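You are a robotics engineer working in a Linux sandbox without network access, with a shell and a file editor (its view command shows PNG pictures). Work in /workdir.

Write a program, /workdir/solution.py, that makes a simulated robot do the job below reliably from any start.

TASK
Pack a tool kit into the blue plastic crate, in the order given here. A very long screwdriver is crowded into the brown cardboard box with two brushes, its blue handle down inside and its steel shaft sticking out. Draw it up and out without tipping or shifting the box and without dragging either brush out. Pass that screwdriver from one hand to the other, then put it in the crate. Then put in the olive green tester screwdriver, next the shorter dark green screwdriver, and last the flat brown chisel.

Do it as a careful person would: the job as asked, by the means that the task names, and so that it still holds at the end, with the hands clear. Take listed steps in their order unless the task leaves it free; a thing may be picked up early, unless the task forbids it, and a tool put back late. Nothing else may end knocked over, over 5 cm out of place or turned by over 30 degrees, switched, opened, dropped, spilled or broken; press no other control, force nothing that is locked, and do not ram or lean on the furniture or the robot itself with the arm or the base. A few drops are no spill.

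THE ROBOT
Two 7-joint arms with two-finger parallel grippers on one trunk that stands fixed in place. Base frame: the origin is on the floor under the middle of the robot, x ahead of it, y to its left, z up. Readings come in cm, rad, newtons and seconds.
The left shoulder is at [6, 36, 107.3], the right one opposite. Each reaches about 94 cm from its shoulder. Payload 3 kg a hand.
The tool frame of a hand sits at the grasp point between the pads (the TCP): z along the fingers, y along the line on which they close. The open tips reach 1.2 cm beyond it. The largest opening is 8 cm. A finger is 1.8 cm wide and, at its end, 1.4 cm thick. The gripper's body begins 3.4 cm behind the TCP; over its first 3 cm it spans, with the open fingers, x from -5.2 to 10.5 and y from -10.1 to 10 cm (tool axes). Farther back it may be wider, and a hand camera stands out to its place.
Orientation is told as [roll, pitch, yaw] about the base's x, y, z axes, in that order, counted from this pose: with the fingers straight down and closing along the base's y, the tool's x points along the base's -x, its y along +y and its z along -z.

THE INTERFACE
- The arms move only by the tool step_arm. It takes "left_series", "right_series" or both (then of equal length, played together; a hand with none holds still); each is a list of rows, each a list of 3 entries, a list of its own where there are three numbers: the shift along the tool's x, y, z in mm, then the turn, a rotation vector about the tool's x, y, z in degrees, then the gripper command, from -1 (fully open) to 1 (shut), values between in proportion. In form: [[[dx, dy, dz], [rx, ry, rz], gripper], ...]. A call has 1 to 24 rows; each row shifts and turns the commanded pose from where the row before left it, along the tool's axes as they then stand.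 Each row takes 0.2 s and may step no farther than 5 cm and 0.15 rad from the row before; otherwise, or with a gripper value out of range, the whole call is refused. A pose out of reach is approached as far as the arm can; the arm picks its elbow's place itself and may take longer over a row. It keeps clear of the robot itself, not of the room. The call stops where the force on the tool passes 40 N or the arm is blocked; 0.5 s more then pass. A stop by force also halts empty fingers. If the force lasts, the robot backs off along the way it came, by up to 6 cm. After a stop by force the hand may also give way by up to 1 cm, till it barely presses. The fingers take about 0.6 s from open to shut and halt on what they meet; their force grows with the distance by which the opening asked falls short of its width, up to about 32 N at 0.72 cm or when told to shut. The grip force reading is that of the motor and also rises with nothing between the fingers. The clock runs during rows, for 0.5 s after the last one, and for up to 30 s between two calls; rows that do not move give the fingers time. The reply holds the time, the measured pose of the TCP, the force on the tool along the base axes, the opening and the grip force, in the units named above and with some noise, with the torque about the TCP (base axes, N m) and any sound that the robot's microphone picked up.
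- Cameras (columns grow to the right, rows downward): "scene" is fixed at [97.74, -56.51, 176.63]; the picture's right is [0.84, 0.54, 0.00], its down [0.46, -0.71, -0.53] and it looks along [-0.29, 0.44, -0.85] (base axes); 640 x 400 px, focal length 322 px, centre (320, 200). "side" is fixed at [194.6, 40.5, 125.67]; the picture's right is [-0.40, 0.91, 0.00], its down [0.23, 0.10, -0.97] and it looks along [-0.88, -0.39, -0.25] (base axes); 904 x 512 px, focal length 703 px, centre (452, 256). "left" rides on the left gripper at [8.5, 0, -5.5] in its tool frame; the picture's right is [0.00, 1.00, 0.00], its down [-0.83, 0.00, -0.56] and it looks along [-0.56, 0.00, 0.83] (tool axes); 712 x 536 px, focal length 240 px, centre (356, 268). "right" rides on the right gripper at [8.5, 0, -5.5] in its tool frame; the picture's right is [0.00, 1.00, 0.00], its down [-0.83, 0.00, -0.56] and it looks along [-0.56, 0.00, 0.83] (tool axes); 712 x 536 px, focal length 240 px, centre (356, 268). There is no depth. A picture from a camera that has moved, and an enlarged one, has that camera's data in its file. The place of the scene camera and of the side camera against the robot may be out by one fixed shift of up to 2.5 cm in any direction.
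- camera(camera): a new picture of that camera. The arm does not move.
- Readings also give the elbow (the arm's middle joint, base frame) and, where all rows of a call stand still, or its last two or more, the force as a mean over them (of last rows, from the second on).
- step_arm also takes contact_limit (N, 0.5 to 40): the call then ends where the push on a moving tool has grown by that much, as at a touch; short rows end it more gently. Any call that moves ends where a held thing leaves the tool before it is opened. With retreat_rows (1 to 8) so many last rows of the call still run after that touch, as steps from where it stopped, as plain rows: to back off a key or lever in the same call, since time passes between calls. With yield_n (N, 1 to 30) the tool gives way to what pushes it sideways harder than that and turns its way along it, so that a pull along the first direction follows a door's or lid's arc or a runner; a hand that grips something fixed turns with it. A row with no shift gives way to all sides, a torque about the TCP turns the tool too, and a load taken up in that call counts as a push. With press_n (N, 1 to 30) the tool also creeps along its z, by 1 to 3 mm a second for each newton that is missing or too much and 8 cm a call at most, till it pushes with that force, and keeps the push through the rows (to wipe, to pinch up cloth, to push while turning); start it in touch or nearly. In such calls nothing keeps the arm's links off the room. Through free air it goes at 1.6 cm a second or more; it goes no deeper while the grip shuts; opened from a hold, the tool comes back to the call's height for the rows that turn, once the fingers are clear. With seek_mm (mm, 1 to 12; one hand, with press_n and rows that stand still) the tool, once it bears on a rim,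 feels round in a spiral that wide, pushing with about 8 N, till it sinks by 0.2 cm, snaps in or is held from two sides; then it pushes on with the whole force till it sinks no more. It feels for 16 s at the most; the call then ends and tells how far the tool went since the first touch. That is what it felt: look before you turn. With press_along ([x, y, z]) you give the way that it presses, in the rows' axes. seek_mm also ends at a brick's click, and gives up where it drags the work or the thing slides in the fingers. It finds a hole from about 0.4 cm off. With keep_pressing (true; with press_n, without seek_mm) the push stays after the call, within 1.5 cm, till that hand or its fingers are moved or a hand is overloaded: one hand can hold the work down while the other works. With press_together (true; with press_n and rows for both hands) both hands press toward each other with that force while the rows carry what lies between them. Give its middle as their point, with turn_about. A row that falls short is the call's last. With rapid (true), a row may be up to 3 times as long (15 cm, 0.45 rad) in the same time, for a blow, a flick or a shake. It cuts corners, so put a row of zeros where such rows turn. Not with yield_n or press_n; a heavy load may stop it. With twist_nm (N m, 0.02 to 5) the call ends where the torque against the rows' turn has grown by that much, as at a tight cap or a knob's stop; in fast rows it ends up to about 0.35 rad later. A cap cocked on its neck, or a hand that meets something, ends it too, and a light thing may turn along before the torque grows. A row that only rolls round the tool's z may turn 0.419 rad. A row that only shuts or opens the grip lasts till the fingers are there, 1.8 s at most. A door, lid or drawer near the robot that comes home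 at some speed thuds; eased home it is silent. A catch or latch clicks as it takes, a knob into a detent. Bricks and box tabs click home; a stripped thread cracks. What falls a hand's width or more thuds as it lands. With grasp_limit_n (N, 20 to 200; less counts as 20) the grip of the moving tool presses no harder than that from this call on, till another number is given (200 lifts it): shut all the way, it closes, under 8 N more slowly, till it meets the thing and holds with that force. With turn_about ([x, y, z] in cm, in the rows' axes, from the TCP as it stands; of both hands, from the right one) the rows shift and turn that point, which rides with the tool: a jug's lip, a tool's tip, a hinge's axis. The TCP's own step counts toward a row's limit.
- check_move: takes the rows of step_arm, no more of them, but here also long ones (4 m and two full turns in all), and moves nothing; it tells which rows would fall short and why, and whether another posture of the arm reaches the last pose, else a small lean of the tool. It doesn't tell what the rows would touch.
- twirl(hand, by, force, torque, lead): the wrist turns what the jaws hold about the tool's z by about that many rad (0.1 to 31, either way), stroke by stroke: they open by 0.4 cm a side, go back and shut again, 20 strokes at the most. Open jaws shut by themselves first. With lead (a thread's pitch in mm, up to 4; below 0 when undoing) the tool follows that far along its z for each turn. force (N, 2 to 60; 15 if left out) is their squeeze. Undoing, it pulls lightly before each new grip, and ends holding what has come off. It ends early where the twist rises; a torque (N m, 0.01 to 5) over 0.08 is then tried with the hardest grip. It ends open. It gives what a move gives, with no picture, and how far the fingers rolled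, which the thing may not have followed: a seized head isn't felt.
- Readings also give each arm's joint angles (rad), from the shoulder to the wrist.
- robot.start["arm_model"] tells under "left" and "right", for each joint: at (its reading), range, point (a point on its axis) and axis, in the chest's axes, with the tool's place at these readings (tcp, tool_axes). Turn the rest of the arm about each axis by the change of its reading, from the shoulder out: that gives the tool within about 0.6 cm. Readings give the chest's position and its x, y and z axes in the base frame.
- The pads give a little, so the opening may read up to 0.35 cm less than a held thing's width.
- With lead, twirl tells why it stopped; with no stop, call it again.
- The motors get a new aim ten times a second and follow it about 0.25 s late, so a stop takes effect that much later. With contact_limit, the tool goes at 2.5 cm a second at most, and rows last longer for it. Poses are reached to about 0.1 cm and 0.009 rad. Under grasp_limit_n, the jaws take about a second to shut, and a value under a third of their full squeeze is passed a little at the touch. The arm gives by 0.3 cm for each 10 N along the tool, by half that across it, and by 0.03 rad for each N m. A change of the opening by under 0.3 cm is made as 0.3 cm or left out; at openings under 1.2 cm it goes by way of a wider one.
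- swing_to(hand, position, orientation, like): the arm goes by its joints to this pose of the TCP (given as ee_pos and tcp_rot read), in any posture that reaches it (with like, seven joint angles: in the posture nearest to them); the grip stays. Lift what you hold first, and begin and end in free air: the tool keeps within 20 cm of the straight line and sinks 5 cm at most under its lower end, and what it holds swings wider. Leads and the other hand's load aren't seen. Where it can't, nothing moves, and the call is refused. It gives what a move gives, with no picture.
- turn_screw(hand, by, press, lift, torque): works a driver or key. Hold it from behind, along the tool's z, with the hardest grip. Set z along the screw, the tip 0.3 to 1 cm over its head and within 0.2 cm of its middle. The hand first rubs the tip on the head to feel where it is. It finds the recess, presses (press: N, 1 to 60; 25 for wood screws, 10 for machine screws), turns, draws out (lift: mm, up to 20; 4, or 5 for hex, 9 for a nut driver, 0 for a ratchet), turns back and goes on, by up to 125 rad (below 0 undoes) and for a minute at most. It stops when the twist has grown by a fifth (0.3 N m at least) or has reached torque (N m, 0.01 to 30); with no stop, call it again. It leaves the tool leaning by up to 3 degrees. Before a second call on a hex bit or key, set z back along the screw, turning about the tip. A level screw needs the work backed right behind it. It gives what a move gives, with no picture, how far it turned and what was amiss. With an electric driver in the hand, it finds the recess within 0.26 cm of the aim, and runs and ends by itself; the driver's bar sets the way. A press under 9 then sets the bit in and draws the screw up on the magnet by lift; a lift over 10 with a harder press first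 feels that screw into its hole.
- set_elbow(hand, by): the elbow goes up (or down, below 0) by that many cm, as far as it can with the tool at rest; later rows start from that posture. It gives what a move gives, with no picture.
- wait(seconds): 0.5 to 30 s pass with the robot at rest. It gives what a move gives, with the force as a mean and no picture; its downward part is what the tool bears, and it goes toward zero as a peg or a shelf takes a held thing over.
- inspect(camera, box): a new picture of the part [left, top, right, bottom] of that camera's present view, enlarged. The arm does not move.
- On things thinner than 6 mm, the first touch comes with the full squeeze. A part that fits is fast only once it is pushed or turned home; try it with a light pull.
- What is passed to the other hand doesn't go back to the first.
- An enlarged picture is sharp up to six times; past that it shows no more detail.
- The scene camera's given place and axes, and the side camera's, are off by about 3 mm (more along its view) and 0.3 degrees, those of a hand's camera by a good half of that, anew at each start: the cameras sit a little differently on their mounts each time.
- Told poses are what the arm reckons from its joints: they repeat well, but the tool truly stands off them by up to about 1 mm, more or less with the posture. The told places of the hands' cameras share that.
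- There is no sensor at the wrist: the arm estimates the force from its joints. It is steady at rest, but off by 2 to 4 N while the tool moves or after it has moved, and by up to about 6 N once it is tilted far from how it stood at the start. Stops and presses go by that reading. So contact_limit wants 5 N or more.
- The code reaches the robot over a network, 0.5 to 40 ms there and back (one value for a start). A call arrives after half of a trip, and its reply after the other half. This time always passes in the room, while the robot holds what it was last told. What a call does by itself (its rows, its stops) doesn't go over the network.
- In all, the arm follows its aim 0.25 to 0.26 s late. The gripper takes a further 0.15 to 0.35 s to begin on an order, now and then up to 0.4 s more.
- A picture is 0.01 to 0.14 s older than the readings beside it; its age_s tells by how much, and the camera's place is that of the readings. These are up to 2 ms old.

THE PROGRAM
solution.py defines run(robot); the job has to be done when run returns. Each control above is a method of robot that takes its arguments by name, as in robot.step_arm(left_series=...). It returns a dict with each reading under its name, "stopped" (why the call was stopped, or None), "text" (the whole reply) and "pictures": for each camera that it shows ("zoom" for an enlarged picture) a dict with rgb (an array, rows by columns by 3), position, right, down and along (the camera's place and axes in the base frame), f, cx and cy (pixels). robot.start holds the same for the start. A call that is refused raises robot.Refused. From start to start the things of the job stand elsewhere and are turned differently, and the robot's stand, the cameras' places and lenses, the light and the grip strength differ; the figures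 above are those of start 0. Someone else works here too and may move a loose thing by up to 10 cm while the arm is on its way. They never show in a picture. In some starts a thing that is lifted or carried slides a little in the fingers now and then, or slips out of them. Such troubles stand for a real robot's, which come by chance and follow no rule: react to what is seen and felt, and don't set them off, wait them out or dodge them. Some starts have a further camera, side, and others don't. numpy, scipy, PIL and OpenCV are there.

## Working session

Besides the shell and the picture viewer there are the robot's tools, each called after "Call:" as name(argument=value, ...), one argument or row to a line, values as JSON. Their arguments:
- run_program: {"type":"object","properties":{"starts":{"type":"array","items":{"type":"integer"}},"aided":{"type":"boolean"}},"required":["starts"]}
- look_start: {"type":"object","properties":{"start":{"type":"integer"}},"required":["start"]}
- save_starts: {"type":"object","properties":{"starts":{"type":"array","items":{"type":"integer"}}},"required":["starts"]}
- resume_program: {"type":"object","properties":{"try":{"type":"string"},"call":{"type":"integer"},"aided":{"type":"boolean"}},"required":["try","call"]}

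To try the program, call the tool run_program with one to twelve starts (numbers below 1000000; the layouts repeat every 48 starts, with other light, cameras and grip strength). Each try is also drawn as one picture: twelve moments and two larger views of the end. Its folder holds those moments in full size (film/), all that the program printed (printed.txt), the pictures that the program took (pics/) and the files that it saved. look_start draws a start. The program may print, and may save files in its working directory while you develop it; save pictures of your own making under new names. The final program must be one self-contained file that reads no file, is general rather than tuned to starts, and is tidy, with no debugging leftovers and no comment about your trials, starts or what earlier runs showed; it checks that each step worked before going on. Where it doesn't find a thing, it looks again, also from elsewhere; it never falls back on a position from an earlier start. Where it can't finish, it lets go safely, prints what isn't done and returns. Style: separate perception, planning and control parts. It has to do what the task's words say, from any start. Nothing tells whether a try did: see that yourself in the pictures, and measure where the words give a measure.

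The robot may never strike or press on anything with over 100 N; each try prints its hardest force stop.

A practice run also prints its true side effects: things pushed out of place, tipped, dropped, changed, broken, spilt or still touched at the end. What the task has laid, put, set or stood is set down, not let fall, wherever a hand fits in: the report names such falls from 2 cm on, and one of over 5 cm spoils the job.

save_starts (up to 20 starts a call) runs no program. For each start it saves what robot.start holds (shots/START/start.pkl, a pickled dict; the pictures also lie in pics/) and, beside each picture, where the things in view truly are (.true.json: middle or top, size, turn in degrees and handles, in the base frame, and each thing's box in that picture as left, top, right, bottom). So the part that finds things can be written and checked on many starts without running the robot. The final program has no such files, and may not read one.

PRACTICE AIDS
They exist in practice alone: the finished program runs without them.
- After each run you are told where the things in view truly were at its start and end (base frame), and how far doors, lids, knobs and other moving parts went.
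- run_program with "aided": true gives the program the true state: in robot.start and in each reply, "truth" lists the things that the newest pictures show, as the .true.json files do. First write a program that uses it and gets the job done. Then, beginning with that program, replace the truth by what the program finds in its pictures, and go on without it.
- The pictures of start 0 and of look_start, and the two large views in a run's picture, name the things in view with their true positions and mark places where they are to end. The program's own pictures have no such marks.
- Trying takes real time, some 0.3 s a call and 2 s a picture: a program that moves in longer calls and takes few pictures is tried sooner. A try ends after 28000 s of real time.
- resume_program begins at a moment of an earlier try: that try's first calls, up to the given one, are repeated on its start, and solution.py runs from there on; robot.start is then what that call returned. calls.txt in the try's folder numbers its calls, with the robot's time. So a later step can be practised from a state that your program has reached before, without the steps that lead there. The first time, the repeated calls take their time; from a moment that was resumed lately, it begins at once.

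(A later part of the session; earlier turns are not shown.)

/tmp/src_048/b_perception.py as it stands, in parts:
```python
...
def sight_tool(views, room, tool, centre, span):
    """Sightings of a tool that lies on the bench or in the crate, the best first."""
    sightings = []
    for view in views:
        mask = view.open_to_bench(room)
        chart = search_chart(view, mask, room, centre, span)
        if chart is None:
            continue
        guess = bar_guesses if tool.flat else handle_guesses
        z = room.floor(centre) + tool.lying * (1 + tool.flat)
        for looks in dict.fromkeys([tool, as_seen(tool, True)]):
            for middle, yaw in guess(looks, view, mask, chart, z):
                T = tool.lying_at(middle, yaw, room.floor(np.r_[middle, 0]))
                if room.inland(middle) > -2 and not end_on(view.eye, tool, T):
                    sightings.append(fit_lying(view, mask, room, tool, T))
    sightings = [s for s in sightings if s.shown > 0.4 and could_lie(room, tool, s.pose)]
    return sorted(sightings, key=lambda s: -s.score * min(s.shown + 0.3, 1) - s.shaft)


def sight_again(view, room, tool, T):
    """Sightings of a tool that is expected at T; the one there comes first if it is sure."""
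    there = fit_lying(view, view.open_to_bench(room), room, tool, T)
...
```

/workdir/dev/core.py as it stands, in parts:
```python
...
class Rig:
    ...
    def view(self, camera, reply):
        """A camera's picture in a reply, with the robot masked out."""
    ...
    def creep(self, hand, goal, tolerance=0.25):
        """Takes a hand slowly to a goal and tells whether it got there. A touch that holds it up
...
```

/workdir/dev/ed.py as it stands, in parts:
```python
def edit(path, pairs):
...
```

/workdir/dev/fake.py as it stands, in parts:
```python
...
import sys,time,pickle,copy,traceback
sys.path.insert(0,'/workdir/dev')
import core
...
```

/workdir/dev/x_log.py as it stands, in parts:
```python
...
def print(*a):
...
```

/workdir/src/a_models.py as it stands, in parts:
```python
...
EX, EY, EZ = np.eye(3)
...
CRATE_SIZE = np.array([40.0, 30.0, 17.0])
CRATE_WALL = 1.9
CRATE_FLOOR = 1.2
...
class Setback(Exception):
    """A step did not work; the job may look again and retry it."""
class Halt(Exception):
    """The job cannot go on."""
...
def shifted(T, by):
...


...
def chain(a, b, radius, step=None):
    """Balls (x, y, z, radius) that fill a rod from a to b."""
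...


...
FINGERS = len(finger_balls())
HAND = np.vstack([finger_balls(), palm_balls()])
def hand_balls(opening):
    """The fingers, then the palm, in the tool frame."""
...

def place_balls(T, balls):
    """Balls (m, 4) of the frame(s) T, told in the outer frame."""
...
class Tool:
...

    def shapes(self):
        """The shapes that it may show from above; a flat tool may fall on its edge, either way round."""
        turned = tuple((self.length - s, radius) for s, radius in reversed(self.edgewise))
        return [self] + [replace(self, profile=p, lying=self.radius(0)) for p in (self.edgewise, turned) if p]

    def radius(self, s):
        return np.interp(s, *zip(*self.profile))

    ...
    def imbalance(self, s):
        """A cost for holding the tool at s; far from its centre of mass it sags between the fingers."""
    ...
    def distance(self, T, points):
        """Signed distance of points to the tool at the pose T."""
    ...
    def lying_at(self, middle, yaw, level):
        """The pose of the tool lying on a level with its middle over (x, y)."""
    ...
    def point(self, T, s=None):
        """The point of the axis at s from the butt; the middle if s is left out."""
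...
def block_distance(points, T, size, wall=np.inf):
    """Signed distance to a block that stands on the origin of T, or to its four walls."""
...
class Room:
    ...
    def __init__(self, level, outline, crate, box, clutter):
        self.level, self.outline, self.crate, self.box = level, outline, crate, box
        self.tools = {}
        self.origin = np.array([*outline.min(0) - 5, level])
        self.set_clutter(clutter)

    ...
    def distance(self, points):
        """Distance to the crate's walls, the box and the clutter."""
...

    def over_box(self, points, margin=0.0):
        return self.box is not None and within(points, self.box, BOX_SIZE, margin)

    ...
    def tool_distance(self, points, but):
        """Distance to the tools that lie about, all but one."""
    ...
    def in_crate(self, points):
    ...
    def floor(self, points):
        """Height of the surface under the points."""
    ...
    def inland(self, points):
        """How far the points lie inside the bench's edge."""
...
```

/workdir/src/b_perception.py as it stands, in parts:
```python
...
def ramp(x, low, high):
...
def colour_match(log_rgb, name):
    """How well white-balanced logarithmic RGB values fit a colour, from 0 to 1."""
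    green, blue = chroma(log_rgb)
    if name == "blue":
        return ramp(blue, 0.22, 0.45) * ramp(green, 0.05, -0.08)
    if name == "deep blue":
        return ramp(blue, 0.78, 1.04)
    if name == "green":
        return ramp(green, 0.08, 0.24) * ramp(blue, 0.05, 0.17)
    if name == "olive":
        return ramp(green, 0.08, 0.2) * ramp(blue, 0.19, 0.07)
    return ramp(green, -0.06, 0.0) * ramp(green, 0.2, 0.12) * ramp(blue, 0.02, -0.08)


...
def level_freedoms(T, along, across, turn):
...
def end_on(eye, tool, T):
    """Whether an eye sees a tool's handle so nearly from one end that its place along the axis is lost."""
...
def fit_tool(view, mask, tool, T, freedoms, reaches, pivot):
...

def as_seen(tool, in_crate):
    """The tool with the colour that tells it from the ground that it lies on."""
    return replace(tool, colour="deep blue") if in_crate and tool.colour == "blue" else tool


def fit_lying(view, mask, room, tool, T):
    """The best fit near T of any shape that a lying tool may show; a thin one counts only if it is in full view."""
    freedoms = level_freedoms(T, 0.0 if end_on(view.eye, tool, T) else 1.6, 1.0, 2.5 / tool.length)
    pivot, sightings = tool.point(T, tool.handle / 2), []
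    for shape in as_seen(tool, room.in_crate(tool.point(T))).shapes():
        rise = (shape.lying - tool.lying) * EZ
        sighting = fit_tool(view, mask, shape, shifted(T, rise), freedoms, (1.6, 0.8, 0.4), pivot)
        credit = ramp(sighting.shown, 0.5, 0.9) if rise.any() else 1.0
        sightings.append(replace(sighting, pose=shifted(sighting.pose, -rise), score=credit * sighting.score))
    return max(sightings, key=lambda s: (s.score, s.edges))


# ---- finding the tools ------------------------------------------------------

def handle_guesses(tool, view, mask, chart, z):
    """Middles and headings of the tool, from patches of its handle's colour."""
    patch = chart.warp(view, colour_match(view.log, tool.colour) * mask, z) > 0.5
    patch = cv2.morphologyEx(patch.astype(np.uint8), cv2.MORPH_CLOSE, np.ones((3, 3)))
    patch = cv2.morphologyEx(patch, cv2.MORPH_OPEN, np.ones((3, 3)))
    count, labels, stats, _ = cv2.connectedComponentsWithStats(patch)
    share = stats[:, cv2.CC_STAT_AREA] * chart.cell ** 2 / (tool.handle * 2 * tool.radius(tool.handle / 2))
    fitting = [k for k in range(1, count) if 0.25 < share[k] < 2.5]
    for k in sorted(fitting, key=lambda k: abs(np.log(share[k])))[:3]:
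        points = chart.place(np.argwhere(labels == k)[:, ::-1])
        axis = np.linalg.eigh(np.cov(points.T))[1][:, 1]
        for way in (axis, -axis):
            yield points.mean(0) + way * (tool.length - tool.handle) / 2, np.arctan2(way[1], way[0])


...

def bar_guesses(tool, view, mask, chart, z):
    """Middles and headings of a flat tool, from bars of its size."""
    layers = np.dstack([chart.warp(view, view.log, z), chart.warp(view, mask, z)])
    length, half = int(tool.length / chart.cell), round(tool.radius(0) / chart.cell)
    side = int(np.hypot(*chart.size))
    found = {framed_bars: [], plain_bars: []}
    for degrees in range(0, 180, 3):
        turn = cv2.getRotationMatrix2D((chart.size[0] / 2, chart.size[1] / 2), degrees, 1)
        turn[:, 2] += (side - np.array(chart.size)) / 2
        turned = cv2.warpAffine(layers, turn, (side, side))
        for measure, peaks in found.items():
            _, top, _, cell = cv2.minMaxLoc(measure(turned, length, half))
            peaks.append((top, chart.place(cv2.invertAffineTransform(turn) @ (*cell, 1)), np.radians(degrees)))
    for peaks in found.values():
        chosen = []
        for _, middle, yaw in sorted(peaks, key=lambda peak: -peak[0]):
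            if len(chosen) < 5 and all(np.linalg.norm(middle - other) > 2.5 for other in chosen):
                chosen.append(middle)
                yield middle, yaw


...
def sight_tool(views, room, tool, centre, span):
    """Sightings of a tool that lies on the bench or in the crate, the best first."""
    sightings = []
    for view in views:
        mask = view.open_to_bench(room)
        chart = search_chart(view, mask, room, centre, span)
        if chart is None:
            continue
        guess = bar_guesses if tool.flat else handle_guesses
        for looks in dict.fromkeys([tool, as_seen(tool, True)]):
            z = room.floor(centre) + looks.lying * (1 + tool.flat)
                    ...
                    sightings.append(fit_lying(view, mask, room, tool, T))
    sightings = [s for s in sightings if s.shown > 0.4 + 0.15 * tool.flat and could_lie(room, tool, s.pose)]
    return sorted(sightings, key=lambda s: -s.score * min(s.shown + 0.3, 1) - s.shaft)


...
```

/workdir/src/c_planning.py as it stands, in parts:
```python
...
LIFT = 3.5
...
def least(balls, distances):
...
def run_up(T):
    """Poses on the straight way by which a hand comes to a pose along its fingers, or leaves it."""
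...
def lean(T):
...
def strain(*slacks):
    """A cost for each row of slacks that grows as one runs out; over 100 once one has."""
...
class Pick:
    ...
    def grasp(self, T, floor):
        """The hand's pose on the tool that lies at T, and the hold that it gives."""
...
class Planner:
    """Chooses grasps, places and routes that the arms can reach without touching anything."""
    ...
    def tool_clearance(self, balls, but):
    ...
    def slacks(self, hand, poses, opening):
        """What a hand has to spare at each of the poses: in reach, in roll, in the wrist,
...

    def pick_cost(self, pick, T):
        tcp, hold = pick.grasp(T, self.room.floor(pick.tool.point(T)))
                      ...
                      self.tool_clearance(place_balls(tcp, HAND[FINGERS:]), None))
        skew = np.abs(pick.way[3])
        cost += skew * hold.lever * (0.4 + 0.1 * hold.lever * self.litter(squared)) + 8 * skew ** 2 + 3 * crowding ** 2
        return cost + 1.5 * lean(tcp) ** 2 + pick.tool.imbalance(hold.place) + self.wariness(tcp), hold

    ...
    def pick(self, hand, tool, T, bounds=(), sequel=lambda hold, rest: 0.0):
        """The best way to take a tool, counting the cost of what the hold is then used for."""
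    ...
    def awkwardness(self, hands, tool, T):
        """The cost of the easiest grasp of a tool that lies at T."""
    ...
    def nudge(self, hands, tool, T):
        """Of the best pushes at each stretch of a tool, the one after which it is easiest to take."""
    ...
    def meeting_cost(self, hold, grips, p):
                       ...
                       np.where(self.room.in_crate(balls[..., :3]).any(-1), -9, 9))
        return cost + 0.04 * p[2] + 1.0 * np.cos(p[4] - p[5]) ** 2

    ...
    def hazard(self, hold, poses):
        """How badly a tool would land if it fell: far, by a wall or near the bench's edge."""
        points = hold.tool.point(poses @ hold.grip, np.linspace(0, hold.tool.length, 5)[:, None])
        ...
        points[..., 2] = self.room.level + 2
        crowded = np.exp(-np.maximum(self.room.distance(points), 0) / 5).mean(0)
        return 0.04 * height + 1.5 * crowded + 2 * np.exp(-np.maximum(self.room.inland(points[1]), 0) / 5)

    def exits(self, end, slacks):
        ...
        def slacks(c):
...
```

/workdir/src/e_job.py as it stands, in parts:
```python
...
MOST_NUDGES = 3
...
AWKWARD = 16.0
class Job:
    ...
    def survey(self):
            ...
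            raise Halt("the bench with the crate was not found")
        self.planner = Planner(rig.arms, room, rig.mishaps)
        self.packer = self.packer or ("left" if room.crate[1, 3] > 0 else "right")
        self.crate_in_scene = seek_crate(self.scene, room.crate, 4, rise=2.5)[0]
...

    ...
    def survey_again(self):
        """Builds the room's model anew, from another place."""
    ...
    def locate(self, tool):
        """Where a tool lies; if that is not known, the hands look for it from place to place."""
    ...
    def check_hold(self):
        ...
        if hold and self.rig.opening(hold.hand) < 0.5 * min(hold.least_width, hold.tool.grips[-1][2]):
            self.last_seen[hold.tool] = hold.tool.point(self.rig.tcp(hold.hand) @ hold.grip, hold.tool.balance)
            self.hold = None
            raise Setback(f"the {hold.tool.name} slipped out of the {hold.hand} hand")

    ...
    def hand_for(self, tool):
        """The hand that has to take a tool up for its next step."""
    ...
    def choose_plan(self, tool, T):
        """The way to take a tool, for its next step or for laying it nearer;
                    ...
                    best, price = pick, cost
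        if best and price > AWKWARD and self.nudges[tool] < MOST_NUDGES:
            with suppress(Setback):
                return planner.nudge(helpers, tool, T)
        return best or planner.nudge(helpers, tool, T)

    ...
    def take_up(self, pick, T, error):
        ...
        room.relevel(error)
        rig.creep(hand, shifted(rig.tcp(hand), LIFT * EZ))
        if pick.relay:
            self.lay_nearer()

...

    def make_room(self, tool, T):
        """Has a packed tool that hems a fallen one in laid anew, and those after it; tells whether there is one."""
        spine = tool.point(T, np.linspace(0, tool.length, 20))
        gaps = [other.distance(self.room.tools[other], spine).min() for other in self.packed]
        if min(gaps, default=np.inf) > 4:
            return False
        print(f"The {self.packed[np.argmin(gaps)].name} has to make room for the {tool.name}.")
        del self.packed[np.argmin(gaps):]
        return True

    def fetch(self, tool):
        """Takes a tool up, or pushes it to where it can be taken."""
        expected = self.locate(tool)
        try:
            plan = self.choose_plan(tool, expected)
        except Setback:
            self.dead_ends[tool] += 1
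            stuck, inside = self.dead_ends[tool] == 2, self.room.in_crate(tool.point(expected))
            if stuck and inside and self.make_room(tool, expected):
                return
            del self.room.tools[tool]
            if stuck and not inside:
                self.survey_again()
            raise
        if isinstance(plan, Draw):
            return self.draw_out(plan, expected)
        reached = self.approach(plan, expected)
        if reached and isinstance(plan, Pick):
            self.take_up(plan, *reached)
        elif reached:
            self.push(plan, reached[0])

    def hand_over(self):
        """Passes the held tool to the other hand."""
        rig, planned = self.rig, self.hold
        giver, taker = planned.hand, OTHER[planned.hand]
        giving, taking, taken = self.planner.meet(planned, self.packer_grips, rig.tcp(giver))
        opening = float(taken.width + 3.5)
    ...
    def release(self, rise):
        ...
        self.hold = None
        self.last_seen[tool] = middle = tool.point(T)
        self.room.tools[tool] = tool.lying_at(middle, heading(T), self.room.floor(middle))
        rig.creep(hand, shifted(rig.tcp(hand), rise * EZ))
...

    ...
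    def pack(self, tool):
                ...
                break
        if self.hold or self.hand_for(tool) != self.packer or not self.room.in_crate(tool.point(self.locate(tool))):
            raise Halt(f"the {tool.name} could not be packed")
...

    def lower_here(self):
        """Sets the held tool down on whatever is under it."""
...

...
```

```bash
cd /workdir; cat > /tmp/e.py <<'E'
import sys; sys.path.insert(0,'/workdir/dev')
from ed import edit
edit('a_models.py', [
('''        self.tools = {}
''','''        self.tools = {}     # the poses of the tools that lie about
        self.let_go = {}    # where each tool last left a hand
'''),
('''    def over_box(self, points, margin=0.0):''','''    def leeway(self, points, inside):
        """Distance to what hems in a thing that lies in the crate, or outside it; all beyond the wall is solid."""
        if inside:
            return -block_distance(points, self.crate, CRATE_SIZE - 2 * CRATE_WALL * (EX + EY))
        return np.minimum(self.distance(points), block_distance(points, self.crate, CRATE_SIZE))

    def over_box(self, points, margin=0.0):'''),
('''    def shapes(self):''','''    def radius(self, s):''','''    def on_edge(self):
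        """The shapes that a flat tool shows from above if it has fallen on its edge, either way round."""
        turned = tuple((self.length - s, radius) for s, radius in reversed(self.edgewise))
        return [replace(self, profile=p, lying=self.radius(0)) for p in (self.edgewise, turned) if p]

'''),
])
edit('b_perception.py', [
('''    return ramp(green, -0.06, 0.0) * ramp(green, 0.2, 0.12)''','''    if name == "dull":
        return ramp(green, 0.2, 0.12) * ramp(blue, 0.12, 0.0)
    return ramp(green, -0.06, 0.0) * ramp(green, 0.2, 0.12)'''),
('''def as_seen(tool, in_crate):''','''# ---- finding the tools''','''def as_seen(tool, in_crate):
    """The tool with the colour that tells it from the ground that it lies on."""
    in_blue = {"blue": "deep blue", "brown": "dull"} if in_crate else {}
    return replace(tool, colour=in_blue.get(tool.colour, tool.colour))


def may_be_on_edge(room, tool, place, span=0.0):
    """Whether a flat tool has left a hand near enough to a place to have fallen on its edge there."""
    return tool.flat and tool in room.let_go and np.linalg.norm((room.let_go[tool] - place)[:2]) < 20 + span


def fit_lying(view, mask, room, tool, T):
    """The best fit near T of a lying tool; on its edge it counts only if it is in full view."""
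    freedoms = level_freedoms(T, 0.0 if end_on(view.eye, tool, T) else 1.6, 1.0, 2.5 / tool.length)
    pivot, looks = tool.point(T, tool.handle / 2), as_seen(tool, room.in_crate(tool.point(T)))
    sightings = [fit_tool(view, mask, looks, T, freedoms, (1.6, 0.8, 0.4), pivot)]
    for shape in looks.on_edge() if may_be_on_edge(room, tool, pivot) else ():
        rise = (shape.lying - tool.lying) * EZ
        fit = fit_tool(view, mask, shape, shifted(T, rise), freedoms, (1.6, 0.8, 0.4), pivot)
        sightings.append(replace(fit, pose=shifted(fit.pose, -rise), score=fit.score * ramp(fit.shown, 0.5, 0.9)))
    return max(sightings, key=lambda s: (s.score, s.edges))


'''),
('''def handle_guesses(tool, view, mask, chart, z):''','''def handle_guesses(tool, view, mask, chart, z):'''),
('''def bar_guesses(tool, view, mask, chart, z):
    """Middles and headings of a flat tool, from bars of its size."""''','''def bar_guesses(tool, view, mask, chart, z, measures):
    """Middles and headings of a flat tool, from the bars of its size that stand out by each of the measures."""'''),
('''    found = {framed_bars: [], plain_bars: []}''','''    found = {measure: [] for measure in measures}'''),
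('''        guess = bar_guesses if tool.flat else handle_guesses''','''    sightings = [s for s in sightings if s.shown > 0.4 + 0.15''','''        z = room.floor(centre) + tool.lying
        if tool.flat:
            measures = [framed_bars, plain_bars] if may_be_on_edge(room, tool, centre, span) else [framed_bars]
            guesses = bar_guesses(tool, view, mask, chart, z + tool.lying, measures)
        else:
            looks = dict.fromkeys([tool, as_seen(tool, True)])
            guesses = itertools.chain(*(handle_guesses(look, view, mask, chart, z) for look in looks))
        for middle, yaw in guesses:
            T = tool.lying_at(middle, yaw, room.floor(np.r_[middle, 0]))
            if room.inland(middle) > -2 and not end_on(view.eye, tool, T):
                sightings.append(fit_lying(view, mask, room, tool, T))
'''),
])
edit('c_planning.py', [
('''    def pick_cost(self, pick, T):''','''        skew = np.abs(pick.way[3])''','''    def lift(self, tool, T):
        """How far a tool that lies at T is lifted straight up before it is carried off."""
        return LIFT + (CRATE_SIZE[2] - CRATE_FLOOR) * self.room.in_crate(tool.point(T))

    def pick_cost(self, pick, T):
        room, tool = self.room, pick.tool
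        tcp, hold = pick.grasp(T, room.floor(tool.point(T)))
        poses = np.stack([*run_up(tcp), *(shifted(tcp, z * EZ) for z in np.arange(self.lift(tool, T), 0, -5))])
        closing = place_balls(tcp, hand_balls(np.linspace(pick.opening, hold.width, 3))[..., :FINGERS, :])
        squared = hold.balls(tcp)
        before, after = (least(balls, room.leeway(balls[..., :3], room.in_crate(tool.point(T))))
                         for balls in (place_balls(T, tool.balls()), squared))
        crowding = np.maximum(min(before, 1.5) - after, 0)
        cost = strain(self.slacks(pick.hand, poses, pick.opening).min(0), 10 * (after - min(before, 0) + 0.7),
                      self.tool_clearance(closing, tool).min(0),
                      self.tool_clearance(place_balls(tcp, HAND[FINGERS:]), None))
'''),
('''        return cost + 1.5 * lean(tcp) ** 2 + pick.tool.imbalance(hold.place)''','''        return cost + 1.5 * lean(tcp) ** 2 + tool.imbalance(hold.place)'''),
('''        return cost + 0.04 * p[2] + 1.0 * np.cos(p[4] - p[5]) ** 2''','''        return cost + self.hazard(hold, giver) + np.cos(p[4] - p[5]) ** 2'''),
('''        """How badly a tool would land if it fell: far, by a wall or near the bench's edge."""''','''        """How badly a tool would land if it fell: far, by a wall, on another tool or near the bench's edge."""'''),
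('''        crowded = np.exp(-np.maximum(self.room.distance(points), 0) / 5).mean(0)
''','''        crowded = np.exp(-np.maximum(self.room.distance(points), 0) / 5).mean(0)
        crowded += 0.5 * np.exp(-np.maximum(self.room.tool_distance(points, hold.tool).min(0), 0) / 4)
'''),
])
edit('e_job.py', [
('''        self.planner = Planner(rig.arms, room, rig.mishaps)
''','''        if earlier:
            room.let_go = earlier.let_go
        self.planner = Planner(rig.arms, room, rig.mishaps)
'''),
('''            self.last_seen[hold.tool] = hold.tool.point(self.rig.tcp(hold.hand) @ hold.grip, hold.tool.balance)
''','''            place = hold.tool.point(self.rig.tcp(hold.hand) @ hold.grip, hold.tool.balance)
            self.last_seen[hold.tool] = self.room.let_go[hold.tool] = place
'''),
('''        self.last_seen[tool] = middle = tool.point(T)
''','''        self.last_seen[tool] = self.room.let_go[tool] = middle = tool.point(T)
'''),
('''        if best and price > AWKWARD and self.nudges[tool] < MOST_NUDGES:''','''        return best or planner.nudge(helpers, tool, T)''','''        spent = self.nudges[tool] >= MOST_NUDGES
        if best and price > AWKWARD and not spent:
            with suppress(Setback):
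                return planner.nudge(helpers, tool, T)
        if not best and spent and self.room.in_crate(tool.point(T)):
            raise Setback(f"pushing does not free the {tool.name}")
'''),
('''        rig.creep(hand, shifted(rig.tcp(hand), LIFT * EZ))
        if pick.relay:''','''        rig.creep(hand, shifted(rig.tcp(hand), self.planner.lift(tool, T) * EZ))
        if pick.relay:'''),
('''    def make_room(self, tool, T):''','''        if isinstance(plan, Draw):''','''    def make_room(self, tool, T):
        """If a packed tool keeps the hand from a fallen one and can itself be taken,
        has it and those after it laid anew; tells whether it does."""
        for k, other in reversed(list(enumerate(self.packed))):
            place = self.room.tools.pop(other)
            freed = self.planner.awkwardness([self.packer], tool, T) < AWKWARD
            self.room.tools[other] = place
            if freed and self.planner.awkwardness([self.packer], other, place) < AWKWARD:
                print(f"The {other.name} has to make room for the {tool.name}.")
                del self.packed[k:]
                return True
        return False

    def leave(self, tool):
        print(f"The {tool.name} is left as it lies in the crate; no hand fits in to set it down again.")
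        self.packed.append(tool)

    def lies_in_place(self, tool):
        """Whether a tool lies in the crate with no step left to do before that."""
        return not self.hold and self.hand_for(tool) == self.packer and self.room.in_crate(tool.point(self.locate(tool)))

    def fetch(self, tool):
        """Takes a tool up, or pushes it to where it can be taken."""
        expected = self.locate(tool)
        try:
            plan = self.choose_plan(tool, expected)
        except Setback:
            self.dead_ends[tool] += 1
            if self.dead_ends[tool] > 1 and self.lies_in_place(tool):
                if self.dead_ends[tool] > 2 or not self.make_room(tool, expected):
                    self.leave(tool)
                return
            del self.room.tools[tool]
            if self.dead_ends[tool] == 2:
                self.survey_again()
            raise
'''),
('''        if self.hold or self.hand_for(tool) != self.packer or not''','''    def lower_here(self):''','''        if not self.lies_in_place(tool):
            raise Halt(f"the {tool.name} could not be packed")
        self.leave(tool)

'''),
])
E
python3 /tmp/e.py; python3 dev/build.py x_log.py; awk 'length>120{print FILENAME": "FNR": "length}' src/*.py; grep -n "shapes()" src/*.py dev/x_*.py dev/fake.py
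```

```text
2535 lines
src/e_job.py: 353: 121
```

```bash
cd /workdir && ls && wc -l src/*.py && awk 'length>120 {print FILENAME": "FNR": "length}' src/*.py && sed -n 340,365p src/e_job.py
```

```text
dev
pics
runs
shots
solution.py
src
start0
   463 src/a_models.py
   743 src/b_perception.py
   612 src/c_planning.py
   171 src/d_control.py
   546 src/e_job.py
  2535 total
src/e_job.py: 353: 121
            self.room.tools[other] = place
            if freed and self.planner.awkwardness([self.packer], other, place) < AWKWARD:
                print(f"The {other.name} has to make room for the {tool.name}.")
                del self.packed[k:]
                return True
        return False

    def leave(self, tool):
        print(f"The {tool.name} is left as it lies in the crate; no hand fits in to set it down again.")
        self.packed.append(tool)

    def lies_in_place(self, tool):
        """Whether a tool lies in the crate with no step left to do before that."""
        return not self.hold and self.hand_for(tool) == self.packer and self.room.in_crate(tool.point(self.locate(tool)))

    def fetch(self, tool):
        """Takes a tool up, or pushes it to where it can be taken."""
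        expected = self.locate(tool)
        try:
            plan = self.choose_plan(tool, expected)
        except Setback:
            self.dead_ends[tool] += 1
            if self.dead_ends[tool] > 1 and self.lies_in_place(tool):
                if self.dead_ends[tool] > 2 or not self.make_room(tool, expected):
                    self.leave(tool)
                return
```

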